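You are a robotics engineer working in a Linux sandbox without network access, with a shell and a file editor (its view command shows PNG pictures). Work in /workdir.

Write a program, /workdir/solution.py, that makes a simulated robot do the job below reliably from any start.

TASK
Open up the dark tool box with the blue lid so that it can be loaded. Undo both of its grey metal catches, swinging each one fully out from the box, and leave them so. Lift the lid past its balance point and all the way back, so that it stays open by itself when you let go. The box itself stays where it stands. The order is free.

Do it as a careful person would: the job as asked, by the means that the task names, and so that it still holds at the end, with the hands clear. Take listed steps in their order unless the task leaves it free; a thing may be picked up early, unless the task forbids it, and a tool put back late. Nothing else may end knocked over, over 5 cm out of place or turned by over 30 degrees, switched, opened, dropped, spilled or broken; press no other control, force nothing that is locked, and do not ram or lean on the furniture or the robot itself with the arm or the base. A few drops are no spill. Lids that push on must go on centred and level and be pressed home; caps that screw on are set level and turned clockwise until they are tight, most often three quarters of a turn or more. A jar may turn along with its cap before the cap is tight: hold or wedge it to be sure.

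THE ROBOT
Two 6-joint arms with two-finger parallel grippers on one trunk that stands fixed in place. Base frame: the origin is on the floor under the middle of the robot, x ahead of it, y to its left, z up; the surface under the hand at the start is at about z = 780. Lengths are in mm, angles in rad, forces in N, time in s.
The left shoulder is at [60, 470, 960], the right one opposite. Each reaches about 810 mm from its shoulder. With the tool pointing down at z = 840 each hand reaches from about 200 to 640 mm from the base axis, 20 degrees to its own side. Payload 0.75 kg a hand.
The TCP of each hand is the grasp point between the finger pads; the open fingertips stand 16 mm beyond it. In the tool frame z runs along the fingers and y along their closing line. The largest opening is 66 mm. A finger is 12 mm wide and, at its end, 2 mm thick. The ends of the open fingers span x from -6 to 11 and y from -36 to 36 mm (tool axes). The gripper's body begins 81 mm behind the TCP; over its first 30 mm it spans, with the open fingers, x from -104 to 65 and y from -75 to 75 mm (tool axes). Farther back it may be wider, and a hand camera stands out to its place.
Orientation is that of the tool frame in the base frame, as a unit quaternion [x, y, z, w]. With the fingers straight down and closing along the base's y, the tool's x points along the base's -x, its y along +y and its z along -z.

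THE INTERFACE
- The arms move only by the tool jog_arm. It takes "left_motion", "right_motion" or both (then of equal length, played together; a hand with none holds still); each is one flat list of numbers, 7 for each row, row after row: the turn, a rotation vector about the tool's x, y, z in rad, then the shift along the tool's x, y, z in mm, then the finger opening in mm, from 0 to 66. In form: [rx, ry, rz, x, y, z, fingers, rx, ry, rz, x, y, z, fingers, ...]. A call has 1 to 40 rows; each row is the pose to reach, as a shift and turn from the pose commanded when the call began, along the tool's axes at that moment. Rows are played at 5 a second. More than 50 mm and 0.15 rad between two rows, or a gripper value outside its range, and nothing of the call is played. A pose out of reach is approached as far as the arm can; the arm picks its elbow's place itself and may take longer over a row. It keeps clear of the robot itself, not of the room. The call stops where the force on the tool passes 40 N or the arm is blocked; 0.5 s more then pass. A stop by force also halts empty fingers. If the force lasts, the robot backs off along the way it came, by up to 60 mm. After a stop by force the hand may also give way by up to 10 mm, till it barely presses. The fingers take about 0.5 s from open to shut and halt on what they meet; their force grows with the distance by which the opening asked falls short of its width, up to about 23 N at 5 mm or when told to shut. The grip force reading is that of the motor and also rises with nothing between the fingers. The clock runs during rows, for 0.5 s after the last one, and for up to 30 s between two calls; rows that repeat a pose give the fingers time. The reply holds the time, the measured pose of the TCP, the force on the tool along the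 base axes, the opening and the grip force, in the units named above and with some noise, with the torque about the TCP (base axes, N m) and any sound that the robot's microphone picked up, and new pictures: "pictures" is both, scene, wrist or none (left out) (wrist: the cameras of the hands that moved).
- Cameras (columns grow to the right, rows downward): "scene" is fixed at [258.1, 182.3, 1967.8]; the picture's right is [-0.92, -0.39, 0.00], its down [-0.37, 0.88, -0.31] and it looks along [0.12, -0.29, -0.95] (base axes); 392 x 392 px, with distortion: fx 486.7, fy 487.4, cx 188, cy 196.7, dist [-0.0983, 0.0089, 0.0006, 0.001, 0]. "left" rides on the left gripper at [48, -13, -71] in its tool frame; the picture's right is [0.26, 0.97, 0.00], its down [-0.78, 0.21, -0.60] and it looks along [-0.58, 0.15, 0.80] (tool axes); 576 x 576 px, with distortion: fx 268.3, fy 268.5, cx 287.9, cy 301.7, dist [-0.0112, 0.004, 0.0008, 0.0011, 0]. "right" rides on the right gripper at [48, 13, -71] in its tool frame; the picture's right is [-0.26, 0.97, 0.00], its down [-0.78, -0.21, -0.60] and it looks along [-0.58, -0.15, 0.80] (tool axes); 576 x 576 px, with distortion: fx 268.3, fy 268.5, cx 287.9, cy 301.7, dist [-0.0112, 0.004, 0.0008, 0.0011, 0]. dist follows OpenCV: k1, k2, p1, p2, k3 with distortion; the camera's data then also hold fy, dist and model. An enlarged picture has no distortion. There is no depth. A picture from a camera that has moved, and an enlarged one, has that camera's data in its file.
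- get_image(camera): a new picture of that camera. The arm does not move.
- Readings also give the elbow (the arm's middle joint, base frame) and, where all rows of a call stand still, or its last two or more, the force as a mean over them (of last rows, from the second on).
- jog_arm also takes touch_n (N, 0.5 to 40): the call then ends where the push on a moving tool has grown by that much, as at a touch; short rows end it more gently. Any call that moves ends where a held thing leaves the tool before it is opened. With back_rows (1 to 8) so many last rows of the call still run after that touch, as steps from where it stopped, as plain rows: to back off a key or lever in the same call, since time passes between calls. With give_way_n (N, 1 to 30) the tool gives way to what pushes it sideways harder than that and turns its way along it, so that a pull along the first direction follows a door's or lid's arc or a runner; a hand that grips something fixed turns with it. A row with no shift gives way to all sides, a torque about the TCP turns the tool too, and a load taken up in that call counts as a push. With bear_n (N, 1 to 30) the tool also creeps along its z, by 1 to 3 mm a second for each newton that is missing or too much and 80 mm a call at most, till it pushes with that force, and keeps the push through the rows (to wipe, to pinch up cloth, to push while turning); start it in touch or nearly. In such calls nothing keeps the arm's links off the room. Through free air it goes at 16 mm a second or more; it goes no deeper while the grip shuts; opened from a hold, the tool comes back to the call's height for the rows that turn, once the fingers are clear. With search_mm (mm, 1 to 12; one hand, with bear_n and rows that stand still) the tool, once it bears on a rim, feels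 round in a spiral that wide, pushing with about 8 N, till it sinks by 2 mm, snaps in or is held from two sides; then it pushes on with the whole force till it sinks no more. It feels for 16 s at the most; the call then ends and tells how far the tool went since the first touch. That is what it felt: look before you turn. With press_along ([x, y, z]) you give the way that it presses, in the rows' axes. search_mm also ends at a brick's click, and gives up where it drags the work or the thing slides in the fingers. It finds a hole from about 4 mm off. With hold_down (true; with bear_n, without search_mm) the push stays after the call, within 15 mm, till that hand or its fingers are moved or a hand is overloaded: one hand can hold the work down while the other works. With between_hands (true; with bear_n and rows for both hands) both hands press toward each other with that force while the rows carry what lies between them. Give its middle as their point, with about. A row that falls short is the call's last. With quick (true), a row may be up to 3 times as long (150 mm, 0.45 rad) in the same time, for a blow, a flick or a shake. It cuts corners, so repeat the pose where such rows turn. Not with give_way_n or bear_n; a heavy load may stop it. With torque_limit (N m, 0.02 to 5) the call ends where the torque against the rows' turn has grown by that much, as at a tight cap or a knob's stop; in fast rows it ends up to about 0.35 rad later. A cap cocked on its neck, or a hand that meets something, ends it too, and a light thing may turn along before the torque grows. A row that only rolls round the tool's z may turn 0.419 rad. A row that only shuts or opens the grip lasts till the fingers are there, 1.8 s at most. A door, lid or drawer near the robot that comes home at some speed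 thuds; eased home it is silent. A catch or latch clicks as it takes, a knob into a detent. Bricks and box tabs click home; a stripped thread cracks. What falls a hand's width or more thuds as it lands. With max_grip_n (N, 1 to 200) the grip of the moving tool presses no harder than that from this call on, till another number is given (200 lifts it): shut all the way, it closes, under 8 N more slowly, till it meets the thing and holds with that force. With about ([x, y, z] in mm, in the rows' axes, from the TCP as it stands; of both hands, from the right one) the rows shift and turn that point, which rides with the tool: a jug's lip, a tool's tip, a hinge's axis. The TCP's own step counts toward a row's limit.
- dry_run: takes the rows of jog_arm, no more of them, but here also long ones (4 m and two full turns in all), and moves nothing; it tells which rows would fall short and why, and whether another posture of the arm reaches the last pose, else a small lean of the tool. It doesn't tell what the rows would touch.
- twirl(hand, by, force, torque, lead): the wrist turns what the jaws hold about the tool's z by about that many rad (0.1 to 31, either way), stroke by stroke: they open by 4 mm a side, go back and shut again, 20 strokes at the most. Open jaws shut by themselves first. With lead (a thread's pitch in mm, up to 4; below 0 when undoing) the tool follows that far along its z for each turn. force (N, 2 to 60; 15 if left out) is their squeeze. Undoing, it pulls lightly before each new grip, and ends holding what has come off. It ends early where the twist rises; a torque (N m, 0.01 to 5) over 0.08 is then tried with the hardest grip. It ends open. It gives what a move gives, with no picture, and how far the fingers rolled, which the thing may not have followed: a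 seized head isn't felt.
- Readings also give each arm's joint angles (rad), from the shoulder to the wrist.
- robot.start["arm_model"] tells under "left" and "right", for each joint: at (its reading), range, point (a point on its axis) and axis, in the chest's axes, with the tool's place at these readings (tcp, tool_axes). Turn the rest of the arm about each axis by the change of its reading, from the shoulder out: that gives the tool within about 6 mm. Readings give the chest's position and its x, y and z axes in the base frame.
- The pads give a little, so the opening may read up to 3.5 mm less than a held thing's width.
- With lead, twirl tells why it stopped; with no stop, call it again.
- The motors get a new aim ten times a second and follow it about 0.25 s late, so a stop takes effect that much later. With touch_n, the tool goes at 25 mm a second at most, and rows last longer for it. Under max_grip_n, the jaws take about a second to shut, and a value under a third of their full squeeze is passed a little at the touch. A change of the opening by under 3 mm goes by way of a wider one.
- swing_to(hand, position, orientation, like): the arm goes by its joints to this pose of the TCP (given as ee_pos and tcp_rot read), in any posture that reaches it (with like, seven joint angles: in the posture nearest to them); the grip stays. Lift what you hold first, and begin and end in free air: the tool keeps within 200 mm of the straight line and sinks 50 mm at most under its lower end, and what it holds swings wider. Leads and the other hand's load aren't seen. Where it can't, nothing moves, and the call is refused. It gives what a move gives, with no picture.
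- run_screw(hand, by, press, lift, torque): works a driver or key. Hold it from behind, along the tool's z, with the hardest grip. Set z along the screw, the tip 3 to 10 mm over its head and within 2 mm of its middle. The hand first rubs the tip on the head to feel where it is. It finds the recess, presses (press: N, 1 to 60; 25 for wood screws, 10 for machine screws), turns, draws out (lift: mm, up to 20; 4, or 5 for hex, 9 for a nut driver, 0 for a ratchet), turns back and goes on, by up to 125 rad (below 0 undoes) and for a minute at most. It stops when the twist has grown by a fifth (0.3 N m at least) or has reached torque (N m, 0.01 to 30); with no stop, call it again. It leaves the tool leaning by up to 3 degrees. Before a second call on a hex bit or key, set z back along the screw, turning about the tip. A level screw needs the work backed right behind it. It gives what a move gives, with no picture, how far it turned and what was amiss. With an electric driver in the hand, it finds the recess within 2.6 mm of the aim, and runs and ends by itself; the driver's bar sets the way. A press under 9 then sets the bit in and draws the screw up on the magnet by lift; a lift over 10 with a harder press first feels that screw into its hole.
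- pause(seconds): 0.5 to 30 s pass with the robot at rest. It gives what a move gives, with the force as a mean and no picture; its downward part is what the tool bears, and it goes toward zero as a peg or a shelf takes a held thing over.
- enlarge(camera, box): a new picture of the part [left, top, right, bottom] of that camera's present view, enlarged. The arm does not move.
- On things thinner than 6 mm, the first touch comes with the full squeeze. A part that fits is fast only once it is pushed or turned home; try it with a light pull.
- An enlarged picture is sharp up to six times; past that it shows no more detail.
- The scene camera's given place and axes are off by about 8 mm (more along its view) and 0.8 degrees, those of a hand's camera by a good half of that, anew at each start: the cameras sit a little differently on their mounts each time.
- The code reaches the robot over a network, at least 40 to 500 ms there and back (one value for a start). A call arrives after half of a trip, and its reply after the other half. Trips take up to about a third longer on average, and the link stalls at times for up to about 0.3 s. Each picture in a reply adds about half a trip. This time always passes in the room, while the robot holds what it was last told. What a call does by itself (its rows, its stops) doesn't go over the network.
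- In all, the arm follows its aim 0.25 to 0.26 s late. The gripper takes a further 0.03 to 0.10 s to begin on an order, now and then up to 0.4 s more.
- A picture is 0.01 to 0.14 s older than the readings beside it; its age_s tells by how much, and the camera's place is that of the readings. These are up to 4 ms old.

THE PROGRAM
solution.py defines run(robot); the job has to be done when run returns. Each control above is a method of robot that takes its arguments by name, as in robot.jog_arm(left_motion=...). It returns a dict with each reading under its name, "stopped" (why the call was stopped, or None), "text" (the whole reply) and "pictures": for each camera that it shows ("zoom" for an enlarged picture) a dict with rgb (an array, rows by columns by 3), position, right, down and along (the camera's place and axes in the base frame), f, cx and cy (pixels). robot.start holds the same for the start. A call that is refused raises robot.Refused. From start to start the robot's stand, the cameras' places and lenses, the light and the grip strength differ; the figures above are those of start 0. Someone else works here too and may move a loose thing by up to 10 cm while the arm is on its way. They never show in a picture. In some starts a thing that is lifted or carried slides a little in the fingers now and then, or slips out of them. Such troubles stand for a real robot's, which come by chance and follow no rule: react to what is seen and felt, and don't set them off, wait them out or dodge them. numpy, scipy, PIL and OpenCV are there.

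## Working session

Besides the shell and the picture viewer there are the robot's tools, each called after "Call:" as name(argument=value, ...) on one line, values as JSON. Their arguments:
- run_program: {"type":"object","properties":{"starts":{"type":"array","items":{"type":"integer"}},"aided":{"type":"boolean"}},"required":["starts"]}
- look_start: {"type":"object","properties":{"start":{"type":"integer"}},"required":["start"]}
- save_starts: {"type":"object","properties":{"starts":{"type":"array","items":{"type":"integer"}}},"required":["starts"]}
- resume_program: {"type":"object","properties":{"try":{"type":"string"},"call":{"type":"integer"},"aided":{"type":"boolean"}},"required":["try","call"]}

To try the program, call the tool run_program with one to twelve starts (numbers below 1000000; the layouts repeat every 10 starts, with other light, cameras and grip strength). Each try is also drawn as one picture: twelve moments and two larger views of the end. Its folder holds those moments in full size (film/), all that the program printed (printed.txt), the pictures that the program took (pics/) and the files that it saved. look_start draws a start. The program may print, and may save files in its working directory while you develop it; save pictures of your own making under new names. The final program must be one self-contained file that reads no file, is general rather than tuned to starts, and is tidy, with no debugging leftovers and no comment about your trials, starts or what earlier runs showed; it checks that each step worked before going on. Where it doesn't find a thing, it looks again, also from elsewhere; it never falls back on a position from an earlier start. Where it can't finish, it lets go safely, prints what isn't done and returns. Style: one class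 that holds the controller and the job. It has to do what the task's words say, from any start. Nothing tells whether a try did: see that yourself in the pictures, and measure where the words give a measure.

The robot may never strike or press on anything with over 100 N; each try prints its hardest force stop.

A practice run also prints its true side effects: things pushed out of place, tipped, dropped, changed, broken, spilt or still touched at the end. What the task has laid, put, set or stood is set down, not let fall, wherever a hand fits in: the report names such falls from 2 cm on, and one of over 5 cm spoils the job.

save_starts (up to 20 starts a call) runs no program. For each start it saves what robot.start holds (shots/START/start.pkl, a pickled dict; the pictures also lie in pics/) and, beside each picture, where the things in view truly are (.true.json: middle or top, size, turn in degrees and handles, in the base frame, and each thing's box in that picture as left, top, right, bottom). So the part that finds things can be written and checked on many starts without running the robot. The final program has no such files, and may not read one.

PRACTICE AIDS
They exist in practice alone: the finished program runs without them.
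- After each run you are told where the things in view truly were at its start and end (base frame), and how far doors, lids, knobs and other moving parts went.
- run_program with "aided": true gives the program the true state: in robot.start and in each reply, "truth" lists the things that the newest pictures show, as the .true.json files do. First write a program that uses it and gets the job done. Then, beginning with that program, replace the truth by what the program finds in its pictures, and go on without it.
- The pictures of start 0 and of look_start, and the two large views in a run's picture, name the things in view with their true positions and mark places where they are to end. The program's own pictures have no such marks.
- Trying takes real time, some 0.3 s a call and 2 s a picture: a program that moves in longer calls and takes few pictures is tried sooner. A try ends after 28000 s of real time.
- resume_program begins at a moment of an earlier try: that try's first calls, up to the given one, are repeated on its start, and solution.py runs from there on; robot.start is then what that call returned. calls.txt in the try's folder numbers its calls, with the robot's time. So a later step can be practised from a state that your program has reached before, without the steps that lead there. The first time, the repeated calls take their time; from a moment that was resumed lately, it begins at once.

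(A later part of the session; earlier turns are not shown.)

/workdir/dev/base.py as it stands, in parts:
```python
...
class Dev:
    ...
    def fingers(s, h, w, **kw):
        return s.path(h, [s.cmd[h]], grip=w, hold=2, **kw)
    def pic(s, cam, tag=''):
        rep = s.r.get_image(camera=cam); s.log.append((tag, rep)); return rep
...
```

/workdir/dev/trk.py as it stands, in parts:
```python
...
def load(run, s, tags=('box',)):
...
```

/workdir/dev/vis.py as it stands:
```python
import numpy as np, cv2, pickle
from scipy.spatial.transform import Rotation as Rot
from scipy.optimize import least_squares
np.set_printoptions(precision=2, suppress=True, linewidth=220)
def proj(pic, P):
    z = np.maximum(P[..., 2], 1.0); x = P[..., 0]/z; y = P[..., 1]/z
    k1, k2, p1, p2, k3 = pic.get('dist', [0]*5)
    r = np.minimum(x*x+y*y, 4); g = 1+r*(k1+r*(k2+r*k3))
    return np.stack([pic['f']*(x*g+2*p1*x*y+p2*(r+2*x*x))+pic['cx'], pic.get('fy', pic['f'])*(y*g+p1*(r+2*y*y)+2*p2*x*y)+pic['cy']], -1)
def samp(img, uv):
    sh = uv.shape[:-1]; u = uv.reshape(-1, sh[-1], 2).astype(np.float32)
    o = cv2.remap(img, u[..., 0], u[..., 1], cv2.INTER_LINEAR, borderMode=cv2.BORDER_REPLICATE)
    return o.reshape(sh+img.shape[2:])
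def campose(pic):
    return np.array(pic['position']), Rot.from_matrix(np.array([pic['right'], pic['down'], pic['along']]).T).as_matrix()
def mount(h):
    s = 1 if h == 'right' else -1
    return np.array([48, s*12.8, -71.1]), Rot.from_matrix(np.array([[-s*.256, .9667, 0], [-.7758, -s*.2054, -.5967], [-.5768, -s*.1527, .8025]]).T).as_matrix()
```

```bash
cd /workdir; cat dev/b1.py dev/b2.py dev/e4.py dev/mont.py; python3 -c "
import pickle,numpy as np
np.set_printoptions(precision=2,suppress=True)
d=pickle.load(open('dev/boxfit.pkl','rb')); print(d[0])
d=pickle.load(open('dev/fingers.pkl','rb')); print(d[0].tolist())
d=pickle.load(open('shots/0/start.pkl','rb'))
for k,v in d.items():
    if k!='pictures': print(k,v if k!='text' else '')
print({k:v for k,v in d['pictures']['scene'].items() if k!='rgb'})
print({k:v for k,v in d['pictures']['left'].items() if k!='rgb'})
"; cat shots/0/pics/*scene.true.json | head -60; nproc
```

```text
from trk import *
import time
D = sum((load(f'004_start{s}', s) for s in range(4)), [])
m = M0.copy(); sig = np.array([8, 8, 8, .05, .05, .05])
t = time.time()
for d in D: d['x'] = coarse(d['pic'], d['mt'], d['w'], d['p'], d['R'], m, sig); d['I'] = chans(d['pic'])
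print(time.time()-t)
nm = len(m); ms = np.array([.3, 10, 10, 5, 5, 8, 5, 5, 1, 2, 2, 1, .01, 1])
for L in (8, 6, 4, 3, 3):
    for d in D: d['ob'] = measure(d['pic'], d['I'], d['mt'], d['w'], d['p'], d['R'], d['x'], m, L)
    for k in range(3):
        E = model(m); Es = [model(m+1e-3*e) for e in np.eye(nm)]; w = E[:, 14]/.7
        H = np.diag(1/ms**2); g = (m-M0)/ms**2; keep = []
        for d in D:
            f = lambda x, E: resid(d['pic'], d['mt'], d['p'], d['R'], x, E, d['ob'])
            r = f(d['x'], E); d['res'] = r
            Jx = np.array([(f(d['x']+1e-4*e, E)-r)/1e-4 for e in np.eye(6)]).T; Jm = np.array([(f(d['x'], e)-r)/1e-3 for e in Es]).T
            W = w**2/(1+(r/(L/4))**2)**2
            A = Jx.T@(W[:, None]*Jx)+np.diag(1/sig**2); b = Jx.T@(W*r)+d['x']/sig**2; C = Jx.T@(W[:, None]*Jm)
            H += Jm.T@(W[:, None]*Jm)-C.T@np.linalg.solve(A, C); g += Jm.T@(W*r)-C.T@np.linalg.solve(A, b); keep.append((A, b, C))
        dm = -np.linalg.solve(H, g); m = m+dm
        for d, (A, b, C) in zip(D, keep): d['x'] = d['x']-np.linalg.solve(A, b+C@dm)
    print(dict(zip(NAMES, m.round(1).tolist())))
R = np.array([d['res'] for d in D]); OK = np.array([d['ob'][2] for d in D])
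for n in range(11):
    s = OK & (E[:, 15] == n); print(n, s.sum(), np.median(R[s]).round(2), np.median(np.abs(R[s])).round(2), np.mean(np.abs(R[s]) > 1.5).round(2))
for d in D[:40]: print(d['s'], d['h'], d['x'][:3].round(1), np.degrees(d['x'][3:]).round(1), d['ob'][2].sum(), np.median(np.abs(d['res'][d['ob'][2]])).round(2))
pickle.dump((m, [d['x'] for d in D]), open('boxfit.pkl', 'wb'))
ims = [draw(d['pic'], d['mt'], d['w'], d['p'], d['R'], d['x'], m)[100:900, 130:1080][::-1, ::-1] for d in [D[i] for i in (0, 3, 8, 26, 31, 39)]]
cv2.imwrite('../m.png', np.vstack([np.hstack(ims[i:i+2]) for i in (0, 2, 4)])[..., ::-1])
from trk import *
from kin import Kin
D = sum((load(f'004_start{s}', s) for s in range(4)), [])
m, XS = pickle.load(open('boxfit.pkl', 'rb'))
for d, x in zip(D, XS): d['x'] = x
for s in range(4):
    for h in ('right', 'left'):
        G = [d for d in D if d['s'] == s and d['h'] == h]; K = Kin(G[0]['start'], h)
        A = []; b = []
        for d in G:
            q = np.array(d['r'][h+'_joint angles'])[K.idx]; p, R, J = K.fk(q, True)
            T = np.zeros((6, 6)); T[:3, :3] = R; T[3:, 3:] = R
            Bm = np.zeros((6, 3)); Bm[:3] = np.eye(3)
            A.append(np.c_[J, T, Bm]*np.array([1, 1, 1, 100, 100, 100])[:, None]); b.append(d['x']*[1, 1, 1, 100, 100, 100])
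        A = np.vstack(A); b = np.concatenate(b)
        for name, sg in (('joint', [.05]*6+[1e-3]*3+[1e-5]*3+[1e-3]*3), ('joint+tool', [.05]*6+[5]*3+[.05]*3+[1e-3]*3), ('tool+base', [1e-6]*6+[15]*3+[.1]*3+[15]*3), ('all', [.05]*6+[5]*3+[.05]*3+[10]*3)):
            sg = np.array(sg); W = np.ones(len(b))
            for _ in range(5):
                x = np.linalg.solve(A.T@(W[:, None]*A)+np.diag(1/sg**2), A.T@(W*b)); r = (b-A@x); W = 1/(1+(r/2)**2)
            r = r.reshape(-1, 6)
            print(s, h, name.ljust(11), 'dq', np.degrees(x[:6]).round(1), 'tool', x[6:9].round(1), np.degrees(x[9:12]).round(1), 'base', x[12:].round(1), 'res', np.sqrt((r**2).mean(0)).round(1))
def run(robot):
    d = Dev(robot); B = d.box()
    d.show = lambda *a: None
    try:
        for h, sg in (('right', -1), ('left', 1)):
            K = Kin(robot.start, h)
            d.go(h, B+[-230, sg*112, 260], ori(70, -sg*15))
            d.go(h, B+[-210, sg*112, 170], ori(40, 0), tag=h)
            for i in range(4):
                d.keep(robot.pause(seconds=1.0), h)
            q0, e = K.ik(*d.cmd[h], np.array(d.last[h+'_joint angles'])[K.idx])
            seq = list(np.arange(0, 3.1, .3))+list(np.arange(3, -3.1, -.3))+list(np.arange(-3, 0.1, .5))+[2, 0, 2, 0, -2, 0, 4, 0, -4, 0]
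            for a in seq:
                d.go(h, *K.fk(q0+np.radians(a)*np.array([1, -1, 1, 1, 1, 1])*[-sg, 1, 1, 1, 1, 1]), tag=h)
            d.go(h, [300, sg*470, 1158], ori(90))
    finally:
        d.save()
import sys
from PIL import Image
# mont.py out cols size rot files...
out, cols, sz, rot = sys.argv[1], int(sys.argv[2]), int(sys.argv[3]), int(sys.argv[4])
fs = sys.argv[5:]
rows = (len(fs)+cols-1)//cols
W = Image.new('RGB', (cols*sz, rows*sz))
for i, f in enumerate(fs):
    im = Image.open(f).convert('RGB').resize((sz, sz), Image.LANCZOS).rotate(rot)
    im = im.point(lambda v: int(255*(v/255)**0.7))
    W.paste(im, ((i%cols)*sz, (i//cols)*sz))
W.save(out)
[123.39 178.84  17.75 103.27 197.75  12.58  97.94 193.77 117.59  20.21
  97.92 150.75   0.    20.  ]
[-0.04951768560047022, 2.195470505352103, -0.35795506308982894, 0.09759164340467036, 0.20571740766183624, 0.41896211352572377, 8.678056242412488, -1.0682758625427635, 16.03940195035158]
stopped None
text 
time_s 0.0
left_ee_pos [300.4, 470.5, 1157.8]
left_tcp_rot [0.0, 1.0, 0.0, -0.004]
left_ft_force [0.4, -0.1, 0.6]
left_wrist_torque [-0.04, 0.07, 0.03]
left_grip_width 65.9
left_grip_force 0.1
left_joint angles [-0.002, -0.337, 0.0, 1.587, 0.0, 1.899, -0.002]
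left_elbow [17.0, 470.0, 1262.9]
right_ee_pos [267.8, -231.4, 1218.2]
right_tcp_rot [-0.001, 1.0, -0.004, -0.003]
right_ft_force [-0.1, -0.2, 0.6]
right_wrist_torque [0.03, 0.0, -0.03]
right_grip_width 65.9
right_grip_force 0.1
right_joint angles [0.853, 0.014, 0.0, 0.998, 0.002, 2.138, 0.85]
right_elbow [102.0, -422.0, 1259.0]
chest position [0.0, 0.0, 960.0]
chest axes [[1.0, 0.0, 0.0], [0.0, 1.0, 0.0], [0.0, 0.0, 1.0]]
arm_model {'left': {'at': [-0.00209, -0.33702, 0.0, 1.58668, 0.00035, 1.89909, -0.00244], 'range': [[-3.05433, 3.05433], [-1.81514, 1.22173], [0.0, 0.0], [0.03491, 3.10669], [-3.05433, 3.05433], [-1.8326, 2.19911], [-3.05433, 3.05433]], 'point': [[60.0, 470.0, -48.0], [60.0, 470.0, 0.0], [60.0, 470.0, 0.0], [17.0, 469.9, 302.8], [206.8, 470.3, 366.0], [301.6, 470.5, 397.5], [300.9, 470.5, 292.8]], 'axis': [[0.0, 0.0, -1.0], [-0.0021, 1.0, 0.0], [0.0, 0.0, 0.0], [-0.0021, 1.0, 0.0], [-0.9489, -0.002, -0.3157], [-0.002, 1.0, -0.0004], [0.0071, 0.0004, 1.0]], 'slides': [False, False, False, False, False, False, False], 'tcp': [300.3, 470.4, 197.8], 'tool_axes': [[-1.0, -0.0004, 0.0063], [-0.0004, 1.0, -0.0004], [-0.0063, -0.0004, -1.0]]}, 'right': {'at': [0.85294, 0.01431, 0.0, 0.99868, 0.00175, 2.13803, 0.85085], 'range': [[-3.05433, 3.05433], [-1.81514, 1.22173], [0.0, 0.0], [0.03491, 3.10669], [-3.05433, 3.05433], [-1.8326, 2.19911], [-3.05433, 3.05433]], 'point': [[60.0, -470.0, -48.1], [60.0, -470.0, 0.0], [60.0, -470.0, 0.0], [102.0, -421.9, 299.1], [213.6, -294.1, 405.0], [269.4, -230.2, 457.9], [268.6, -230.8, 353.1]], 'axis': [[0.0, 0.0, 1.0], [-0.7533, 0.6577, 0.0], [0.0, 0.0, 0.0], [-0.7533, 0.6577, 0.0], [0.5581, 0.6391, 0.5292], [-0.7539, 0.657, 0.0015], [-0.0074, -0.0062, -1.0]], 'slides': [False, False, False, False, False, False, False], 'tcp':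 [268.0, -231.4, 258.1], 'tool_axes': [[-1.0, -0.0023, 0.0067], [-0.0024, 1.0, -0.0062], [-0.0066, -0.0062, -1.0]]}}
{'position': array([ 258.1,  182.3, 1967.8]), 'right': array([-0.92, -0.39,  0.  ]), 'down': array([-0.37,  0.88, -0.31]), 'along': array([ 0.12, -0.29, -0.95]), 'f': 486.7, 'cx': 188.0, 'cy': 196.7, 'fy': 487.4, 'dist': array([-0.1 ,  0.01,  0.  ,  0.  ,  0.  ]), 'model': 'radial', 'age_s': 0.054}
{'position': array([ 251.9,  458.3, 1229. ]), 'right': array([-0.26,  0.97,  0.  ]), 'down': array([0.78, 0.21, 0.59]), 'along': array([ 0.57,  0.15, -0.81]), 'f': 268.3, 'cx': 287.9, 'cy': 301.7, 'fy': 268.5, 'dist': array([-0.01,  0.  ,  0.  ,  0.  ,  0.  ]), 'model': 'radial', 'age_s': 0.054}
{"time_s": 0.0, "things": [{"name": "left tool box catch", "centre": [416.0, 12.0, 901.0], "handles": [[414.0, 12.0, 926.0]], "moves": "turns", "axis": [0.0, -1.0, 0.0], "pivot": [419.0, 12.0, 882.0], "now": 0.0, "shut_open": [0.0, 90.0], "box": [140, 240, 153, 261]}, {"name": "right tool box catch", "centre": [416.0, -212.0, 901.0], "handles": [[414.0, -212.0, 926.0]], "moves": "turns", "axis": [0.0, -1.0, 0.0], "pivot": [419.0, -212.0, 882.0], "now": 0.0, "shut_open": [0.0, 90.0], "box": [181, 153, 191, 176]}, {"name": "tool box lid", "centre": [528.0, -100.0, 947.0], "handles": [[423.0, -100.0, 910.0]], "moves": "turns", "axis": [0.0, 1.0, 0.0], "pivot": [636.0, -100.0, 904.0], "now": -0.0, "shut_open": [0.0, 105.0], "box": [42, 95, 196, 284]}, {"name": "socket switch", "centre": [274.0, 695.0, 834.0], "moves": "turns", "axis": [0.0, -1.0, 0.0], "pivot": [275.0, 695.0, 831.0], "now": 10.0, "shut_open": [-10.0, 10.0]}, {"name": "fine grinding disc", "centre": [498.0, 470.0, 789.0], "size": [115.0, 115.0, 18.0], "yaw": 120.0, "tilt": 180, "foot_top_z": [780.0, 798.0]},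 {"name": "grinder plug", "centre": [275.0, 780.0, 842.0], "size": [36.0, 40.0, 43.0], "yaw": 90.0, "tilt": 0, "foot_top_z": [820.0, 863.0]}, {"name": "small bolt", "centre": [481.0, 299.0, 784.0], "size": [11.0, 10.0, 29.0], "yaw": 170.0, "tilt": 85, "foot_top_z": [778.0, 790.0], "box": [70, 355, 80, 368]}]}2
```

View /workdir/start0/pics/000_scene.png

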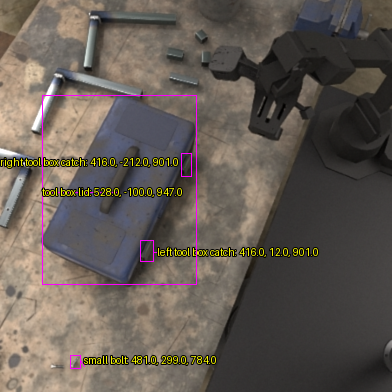

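```bash
cd /workdir; ls runs/005_start1 runs/005_start1/pics runs/003_start0/pics; python3 dev/mont.py m.png 4 400 1 runs/005_start1/pics/*left.png
```

```text
runs/003_start0/pics:
000_left.json
000_left.png
000_right.json
000_right.png
000_scene.json
000_scene.png
002_right.json
002_right.png
003_right.json
003_right.png
005_right.json
005_right.png
006_zoom.json
006_zoom.png
009_right.json
009_right.png
010_zoom.json
010_zoom.png
011_right.json
011_right.png
012_zoom.json
012_zoom.png
013_right.json
013_right.png
015_right.json
015_right.png
016_right.json
016_right.png
017_right.json
017_right.png
019_right.json
019_right.png

runs/005_start1:
calls.txt
film
film.png
log.pkl
pics
printed.txt
solution.py

runs/005_start1/pics:
000_left.json
000_left.png
000_right.json
000_right.png
000_scene.json
000_scene.png
```

```bash
cd /workdir; python3 dev/mont.py m.png 3 560 180 runs/003_start0/pics/{003,009,013,015,016,017}_right.png
```

```text
(no output)
```

View /workdir/m.png

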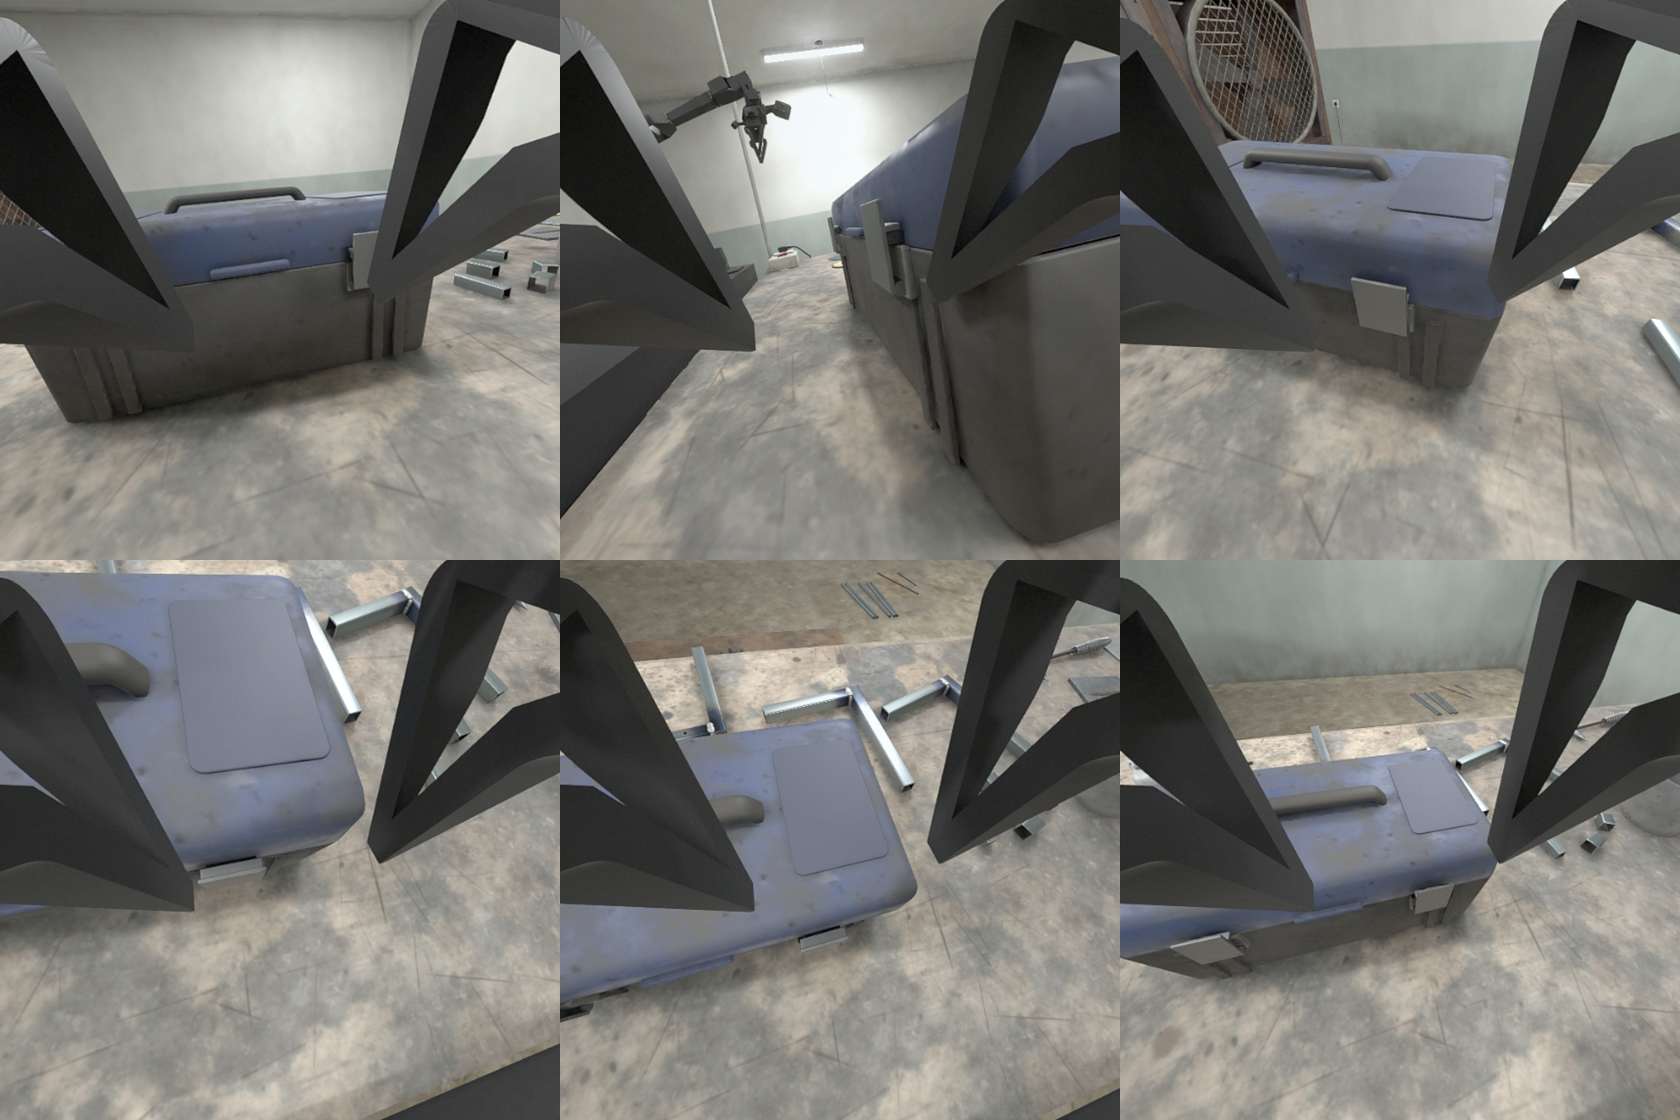

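```bash
cd /workdir/dev; cat > s1.py <<'EOF'
from vis import *
def find(pic):
    step = 4.0
    xs = np.arange(100, 1000, step); ys = np.arange(-650, 650, step)
    X, Y = np.meshgrid(xs, ys); P = np.dstack([X, Y, 0*X+780+165])
    p, R = campose(pic); uv = proj(pic, (P-p)@R).astype(np.float32)
    I = cv2.GaussianBlur(pic['rgb'].astype(np.float32), (0, 0), .8)
    b = (I[..., 2]-.5*(I[..., 0]+I[..., 1]))/(I.mean(2)+20)
    b = b-np.median(b)
    top = cv2.remap(np.clip((b-.08)/.12, 0, 1), uv[..., 0], uv[..., 1], cv2.INTER_LINEAR)
    best = []
    g = np.arange(-70, 71)*step; U, V = np.meshgrid(g, g)
    for yaw in np.radians(np.arange(-45, 45.1, 1.5)):
        d = np.maximum(np.abs(U*np.cos(yaw)+V*np.sin(yaw))-104, np.abs(V*np.cos(yaw)-U*np.sin(yaw))-200)
        K = ((d < 0)*1.-((d >= 0) & (d < 40))).astype(np.float32)/(d < 0).sum()
        sc = cv2.filter2D(top, -1, K, borderType=cv2.BORDER_CONSTANT); j = np.unravel_index(sc.argmax(), sc.shape)
        best.append((sc[j], X[j], Y[j], np.degrees(yaw)))
    return max(best), top, cv2.remap(pic['rgb'], uv[..., 0], uv[..., 1], cv2.INTER_LINEAR)
import json, glob, time
ims = []
for s in range(20):
    d = pickle.load(open(f'../shots/{s}/start.pkl', 'rb'))
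    tr = json.load(open(glob.glob(f'../shots/{s}/pics/*scene.true.json')[0]))
    B = np.array([o['pivot'] for o in tr['things'] if 'lid' in o['name']][0])-[106, 0, 124]
    t = time.time(); b, top, im = find(d['pictures']['scene'])
    print(s, np.round(b, 2), np.array(b[1:3])-B[:2], round(time.time()-t, 2))
    ims.append(np.hstack([im, np.dstack([top*255]*3).astype(np.uint8)])[40:280])
cv2.imwrite('../m.png', np.vstack([np.hstack(ims[i:i+4]) for i in range(0, 20, 4)])[..., ::-1])
EOF
python3 s1.py; python3 - <<'EOF'
import pickle
L=pickle.load(open('/workdir/runs/003_start0/log.pkl','rb'))
for t,r in L[:8]: print(t,[k for k in r.keys() if 'left' not in k])
EOF
```

```text
0 [  0.73 536.   -98.    -1.5 ] [6. 2.] 0.42
1 [  0.76 564.   -90.     0.  ] [-16.  10.] 0.42
2 [  0.79 568.   -46.    -1.5 ] [-12.   4.] 0.42
3 [  0.79 508.   -78.     1.5 ] [-22.  22.] 0.41
4 [   0.79  588.   -122.      1.5 ] [  8. -22.] 0.4
5 [  0.81 580.   -46.     1.5 ] [0. 4.] 0.41
6 [   0.74  536.   -114.      1.5 ] [  6. -14.] 0.41
7 [   0.83  556.   -106.      1.5 ] [-24.  -6.] 0.4
8 [  0.78 560.   -14.     1.5 ] [-20.  36.] 0.4
9 [  0.78 584.   -78.     0.  ] [ 4. 22.] 0.39
10 [  0.74 508.   -74.     1.5 ] [-22.  26.] 0.41
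11 [  0.76 592.   -86.     1.5 ] [12. 14.] 0.44
12 [  0.82 560.   -42.     1.5 ] [-20.   8.] 0.43
13 [  0.76 524.   -82.    -1.5 ] [-6. 18.] 0.43
14 [  0.81 572.   -78.     1.5 ] [-8. 22.] 0.44
15 [  0.79 572.   -38.     1.5 ] [-8. 12.] 0.43
16 [   0.76  500.   -102.      0.  ] [-30.  -2.] 0.43
17 [   0.82  584.   -114.      0.  ] [  4. -14.] 0.44
18 [  0.82 560.   -42.    -1.5 ] [-20.   8.] 0.43
19 [   0.8  560.  -110.     0. ] [-20. -10.] 0.42
start ['stopped', 'text', 'time_s', 'right_ee_pos', 'right_tcp_rot', 'right_ft_force', 'right_wrist_torque', 'right_grip_width', 'right_grip_force', 'right_joint angles', 'right_elbow', 'chest position', 'chest axes', 'truth', 'pictures', 'arm_model']
 ['stopped', 'text', 'time_s', 'right_ee_pos', 'right_tcp_rot', 'right_ft_force', 'right_wrist_torque', 'right_grip_width', 'right_grip_force', 'right_joint angles', 'right_elbow', "right joints allow a turn about the tool's z of", 'chest position', 'chest axes', 'truth', 'pictures']
 ['stopped', 'text', 'time_s', 'right_ee_pos', 'right_tcp_rot', 'right_ft_force', 'right_wrist_torque', 'right_grip_width', 'right_grip_force', 'right_joint angles', 'right_elbow', "right joints allow a turn about the tool's z of", 'chest position', 'chest axes', 'truth', 'pictures']
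 ['stopped', 'text', 'time_s', 'right_ee_pos', 'right_tcp_rot', 'right_ft_force', 'right_wrist_torque', 'right_grip_width', 'right_grip_force', 'right_joint angles', 'right_elbow', "right joints allow a turn about the tool's z of", 'chest position', 'chest axes', 'truth', 'pictures']
 ['stopped', 'text', 'time_s', 'right_ee_pos', 'right_tcp_rot', 'right_ft_force', 'right_wrist_torque', 'right_grip_width', 'right_grip_force', 'right_joint angles', 'right_elbow', "right joints allow a turn about the tool's z of", 'chest position', 'chest axes', 'truth', 'pictures']
 ['stopped', 'text', '2.29 times; it has an f, cx and cy of its own', 'truth', 'pictures']
 ['stopped', 'text', 'time_s', 'right_ee_pos', 'right_tcp_rot', 'right_ft_force', 'right_wrist_torque', 'right_grip_width', 'right_grip_force', 'right_joint angles', 'right_elbow', "right joints allow a turn about the tool's z of", 'chest position', 'chest axes', 'truth', 'pictures']
 ['stopped', 'text', 'time_s', 'right_ee_pos', 'right_tcp_rot', 'right_ft_force', 'right_wrist_torque', 'right_grip_width', 'right_grip_force', 'right_joint angles', 'right_elbow', "right joints allow a turn about the tool's z of", 'chest position', 'chest axes', 'truth', 'pictures']
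```

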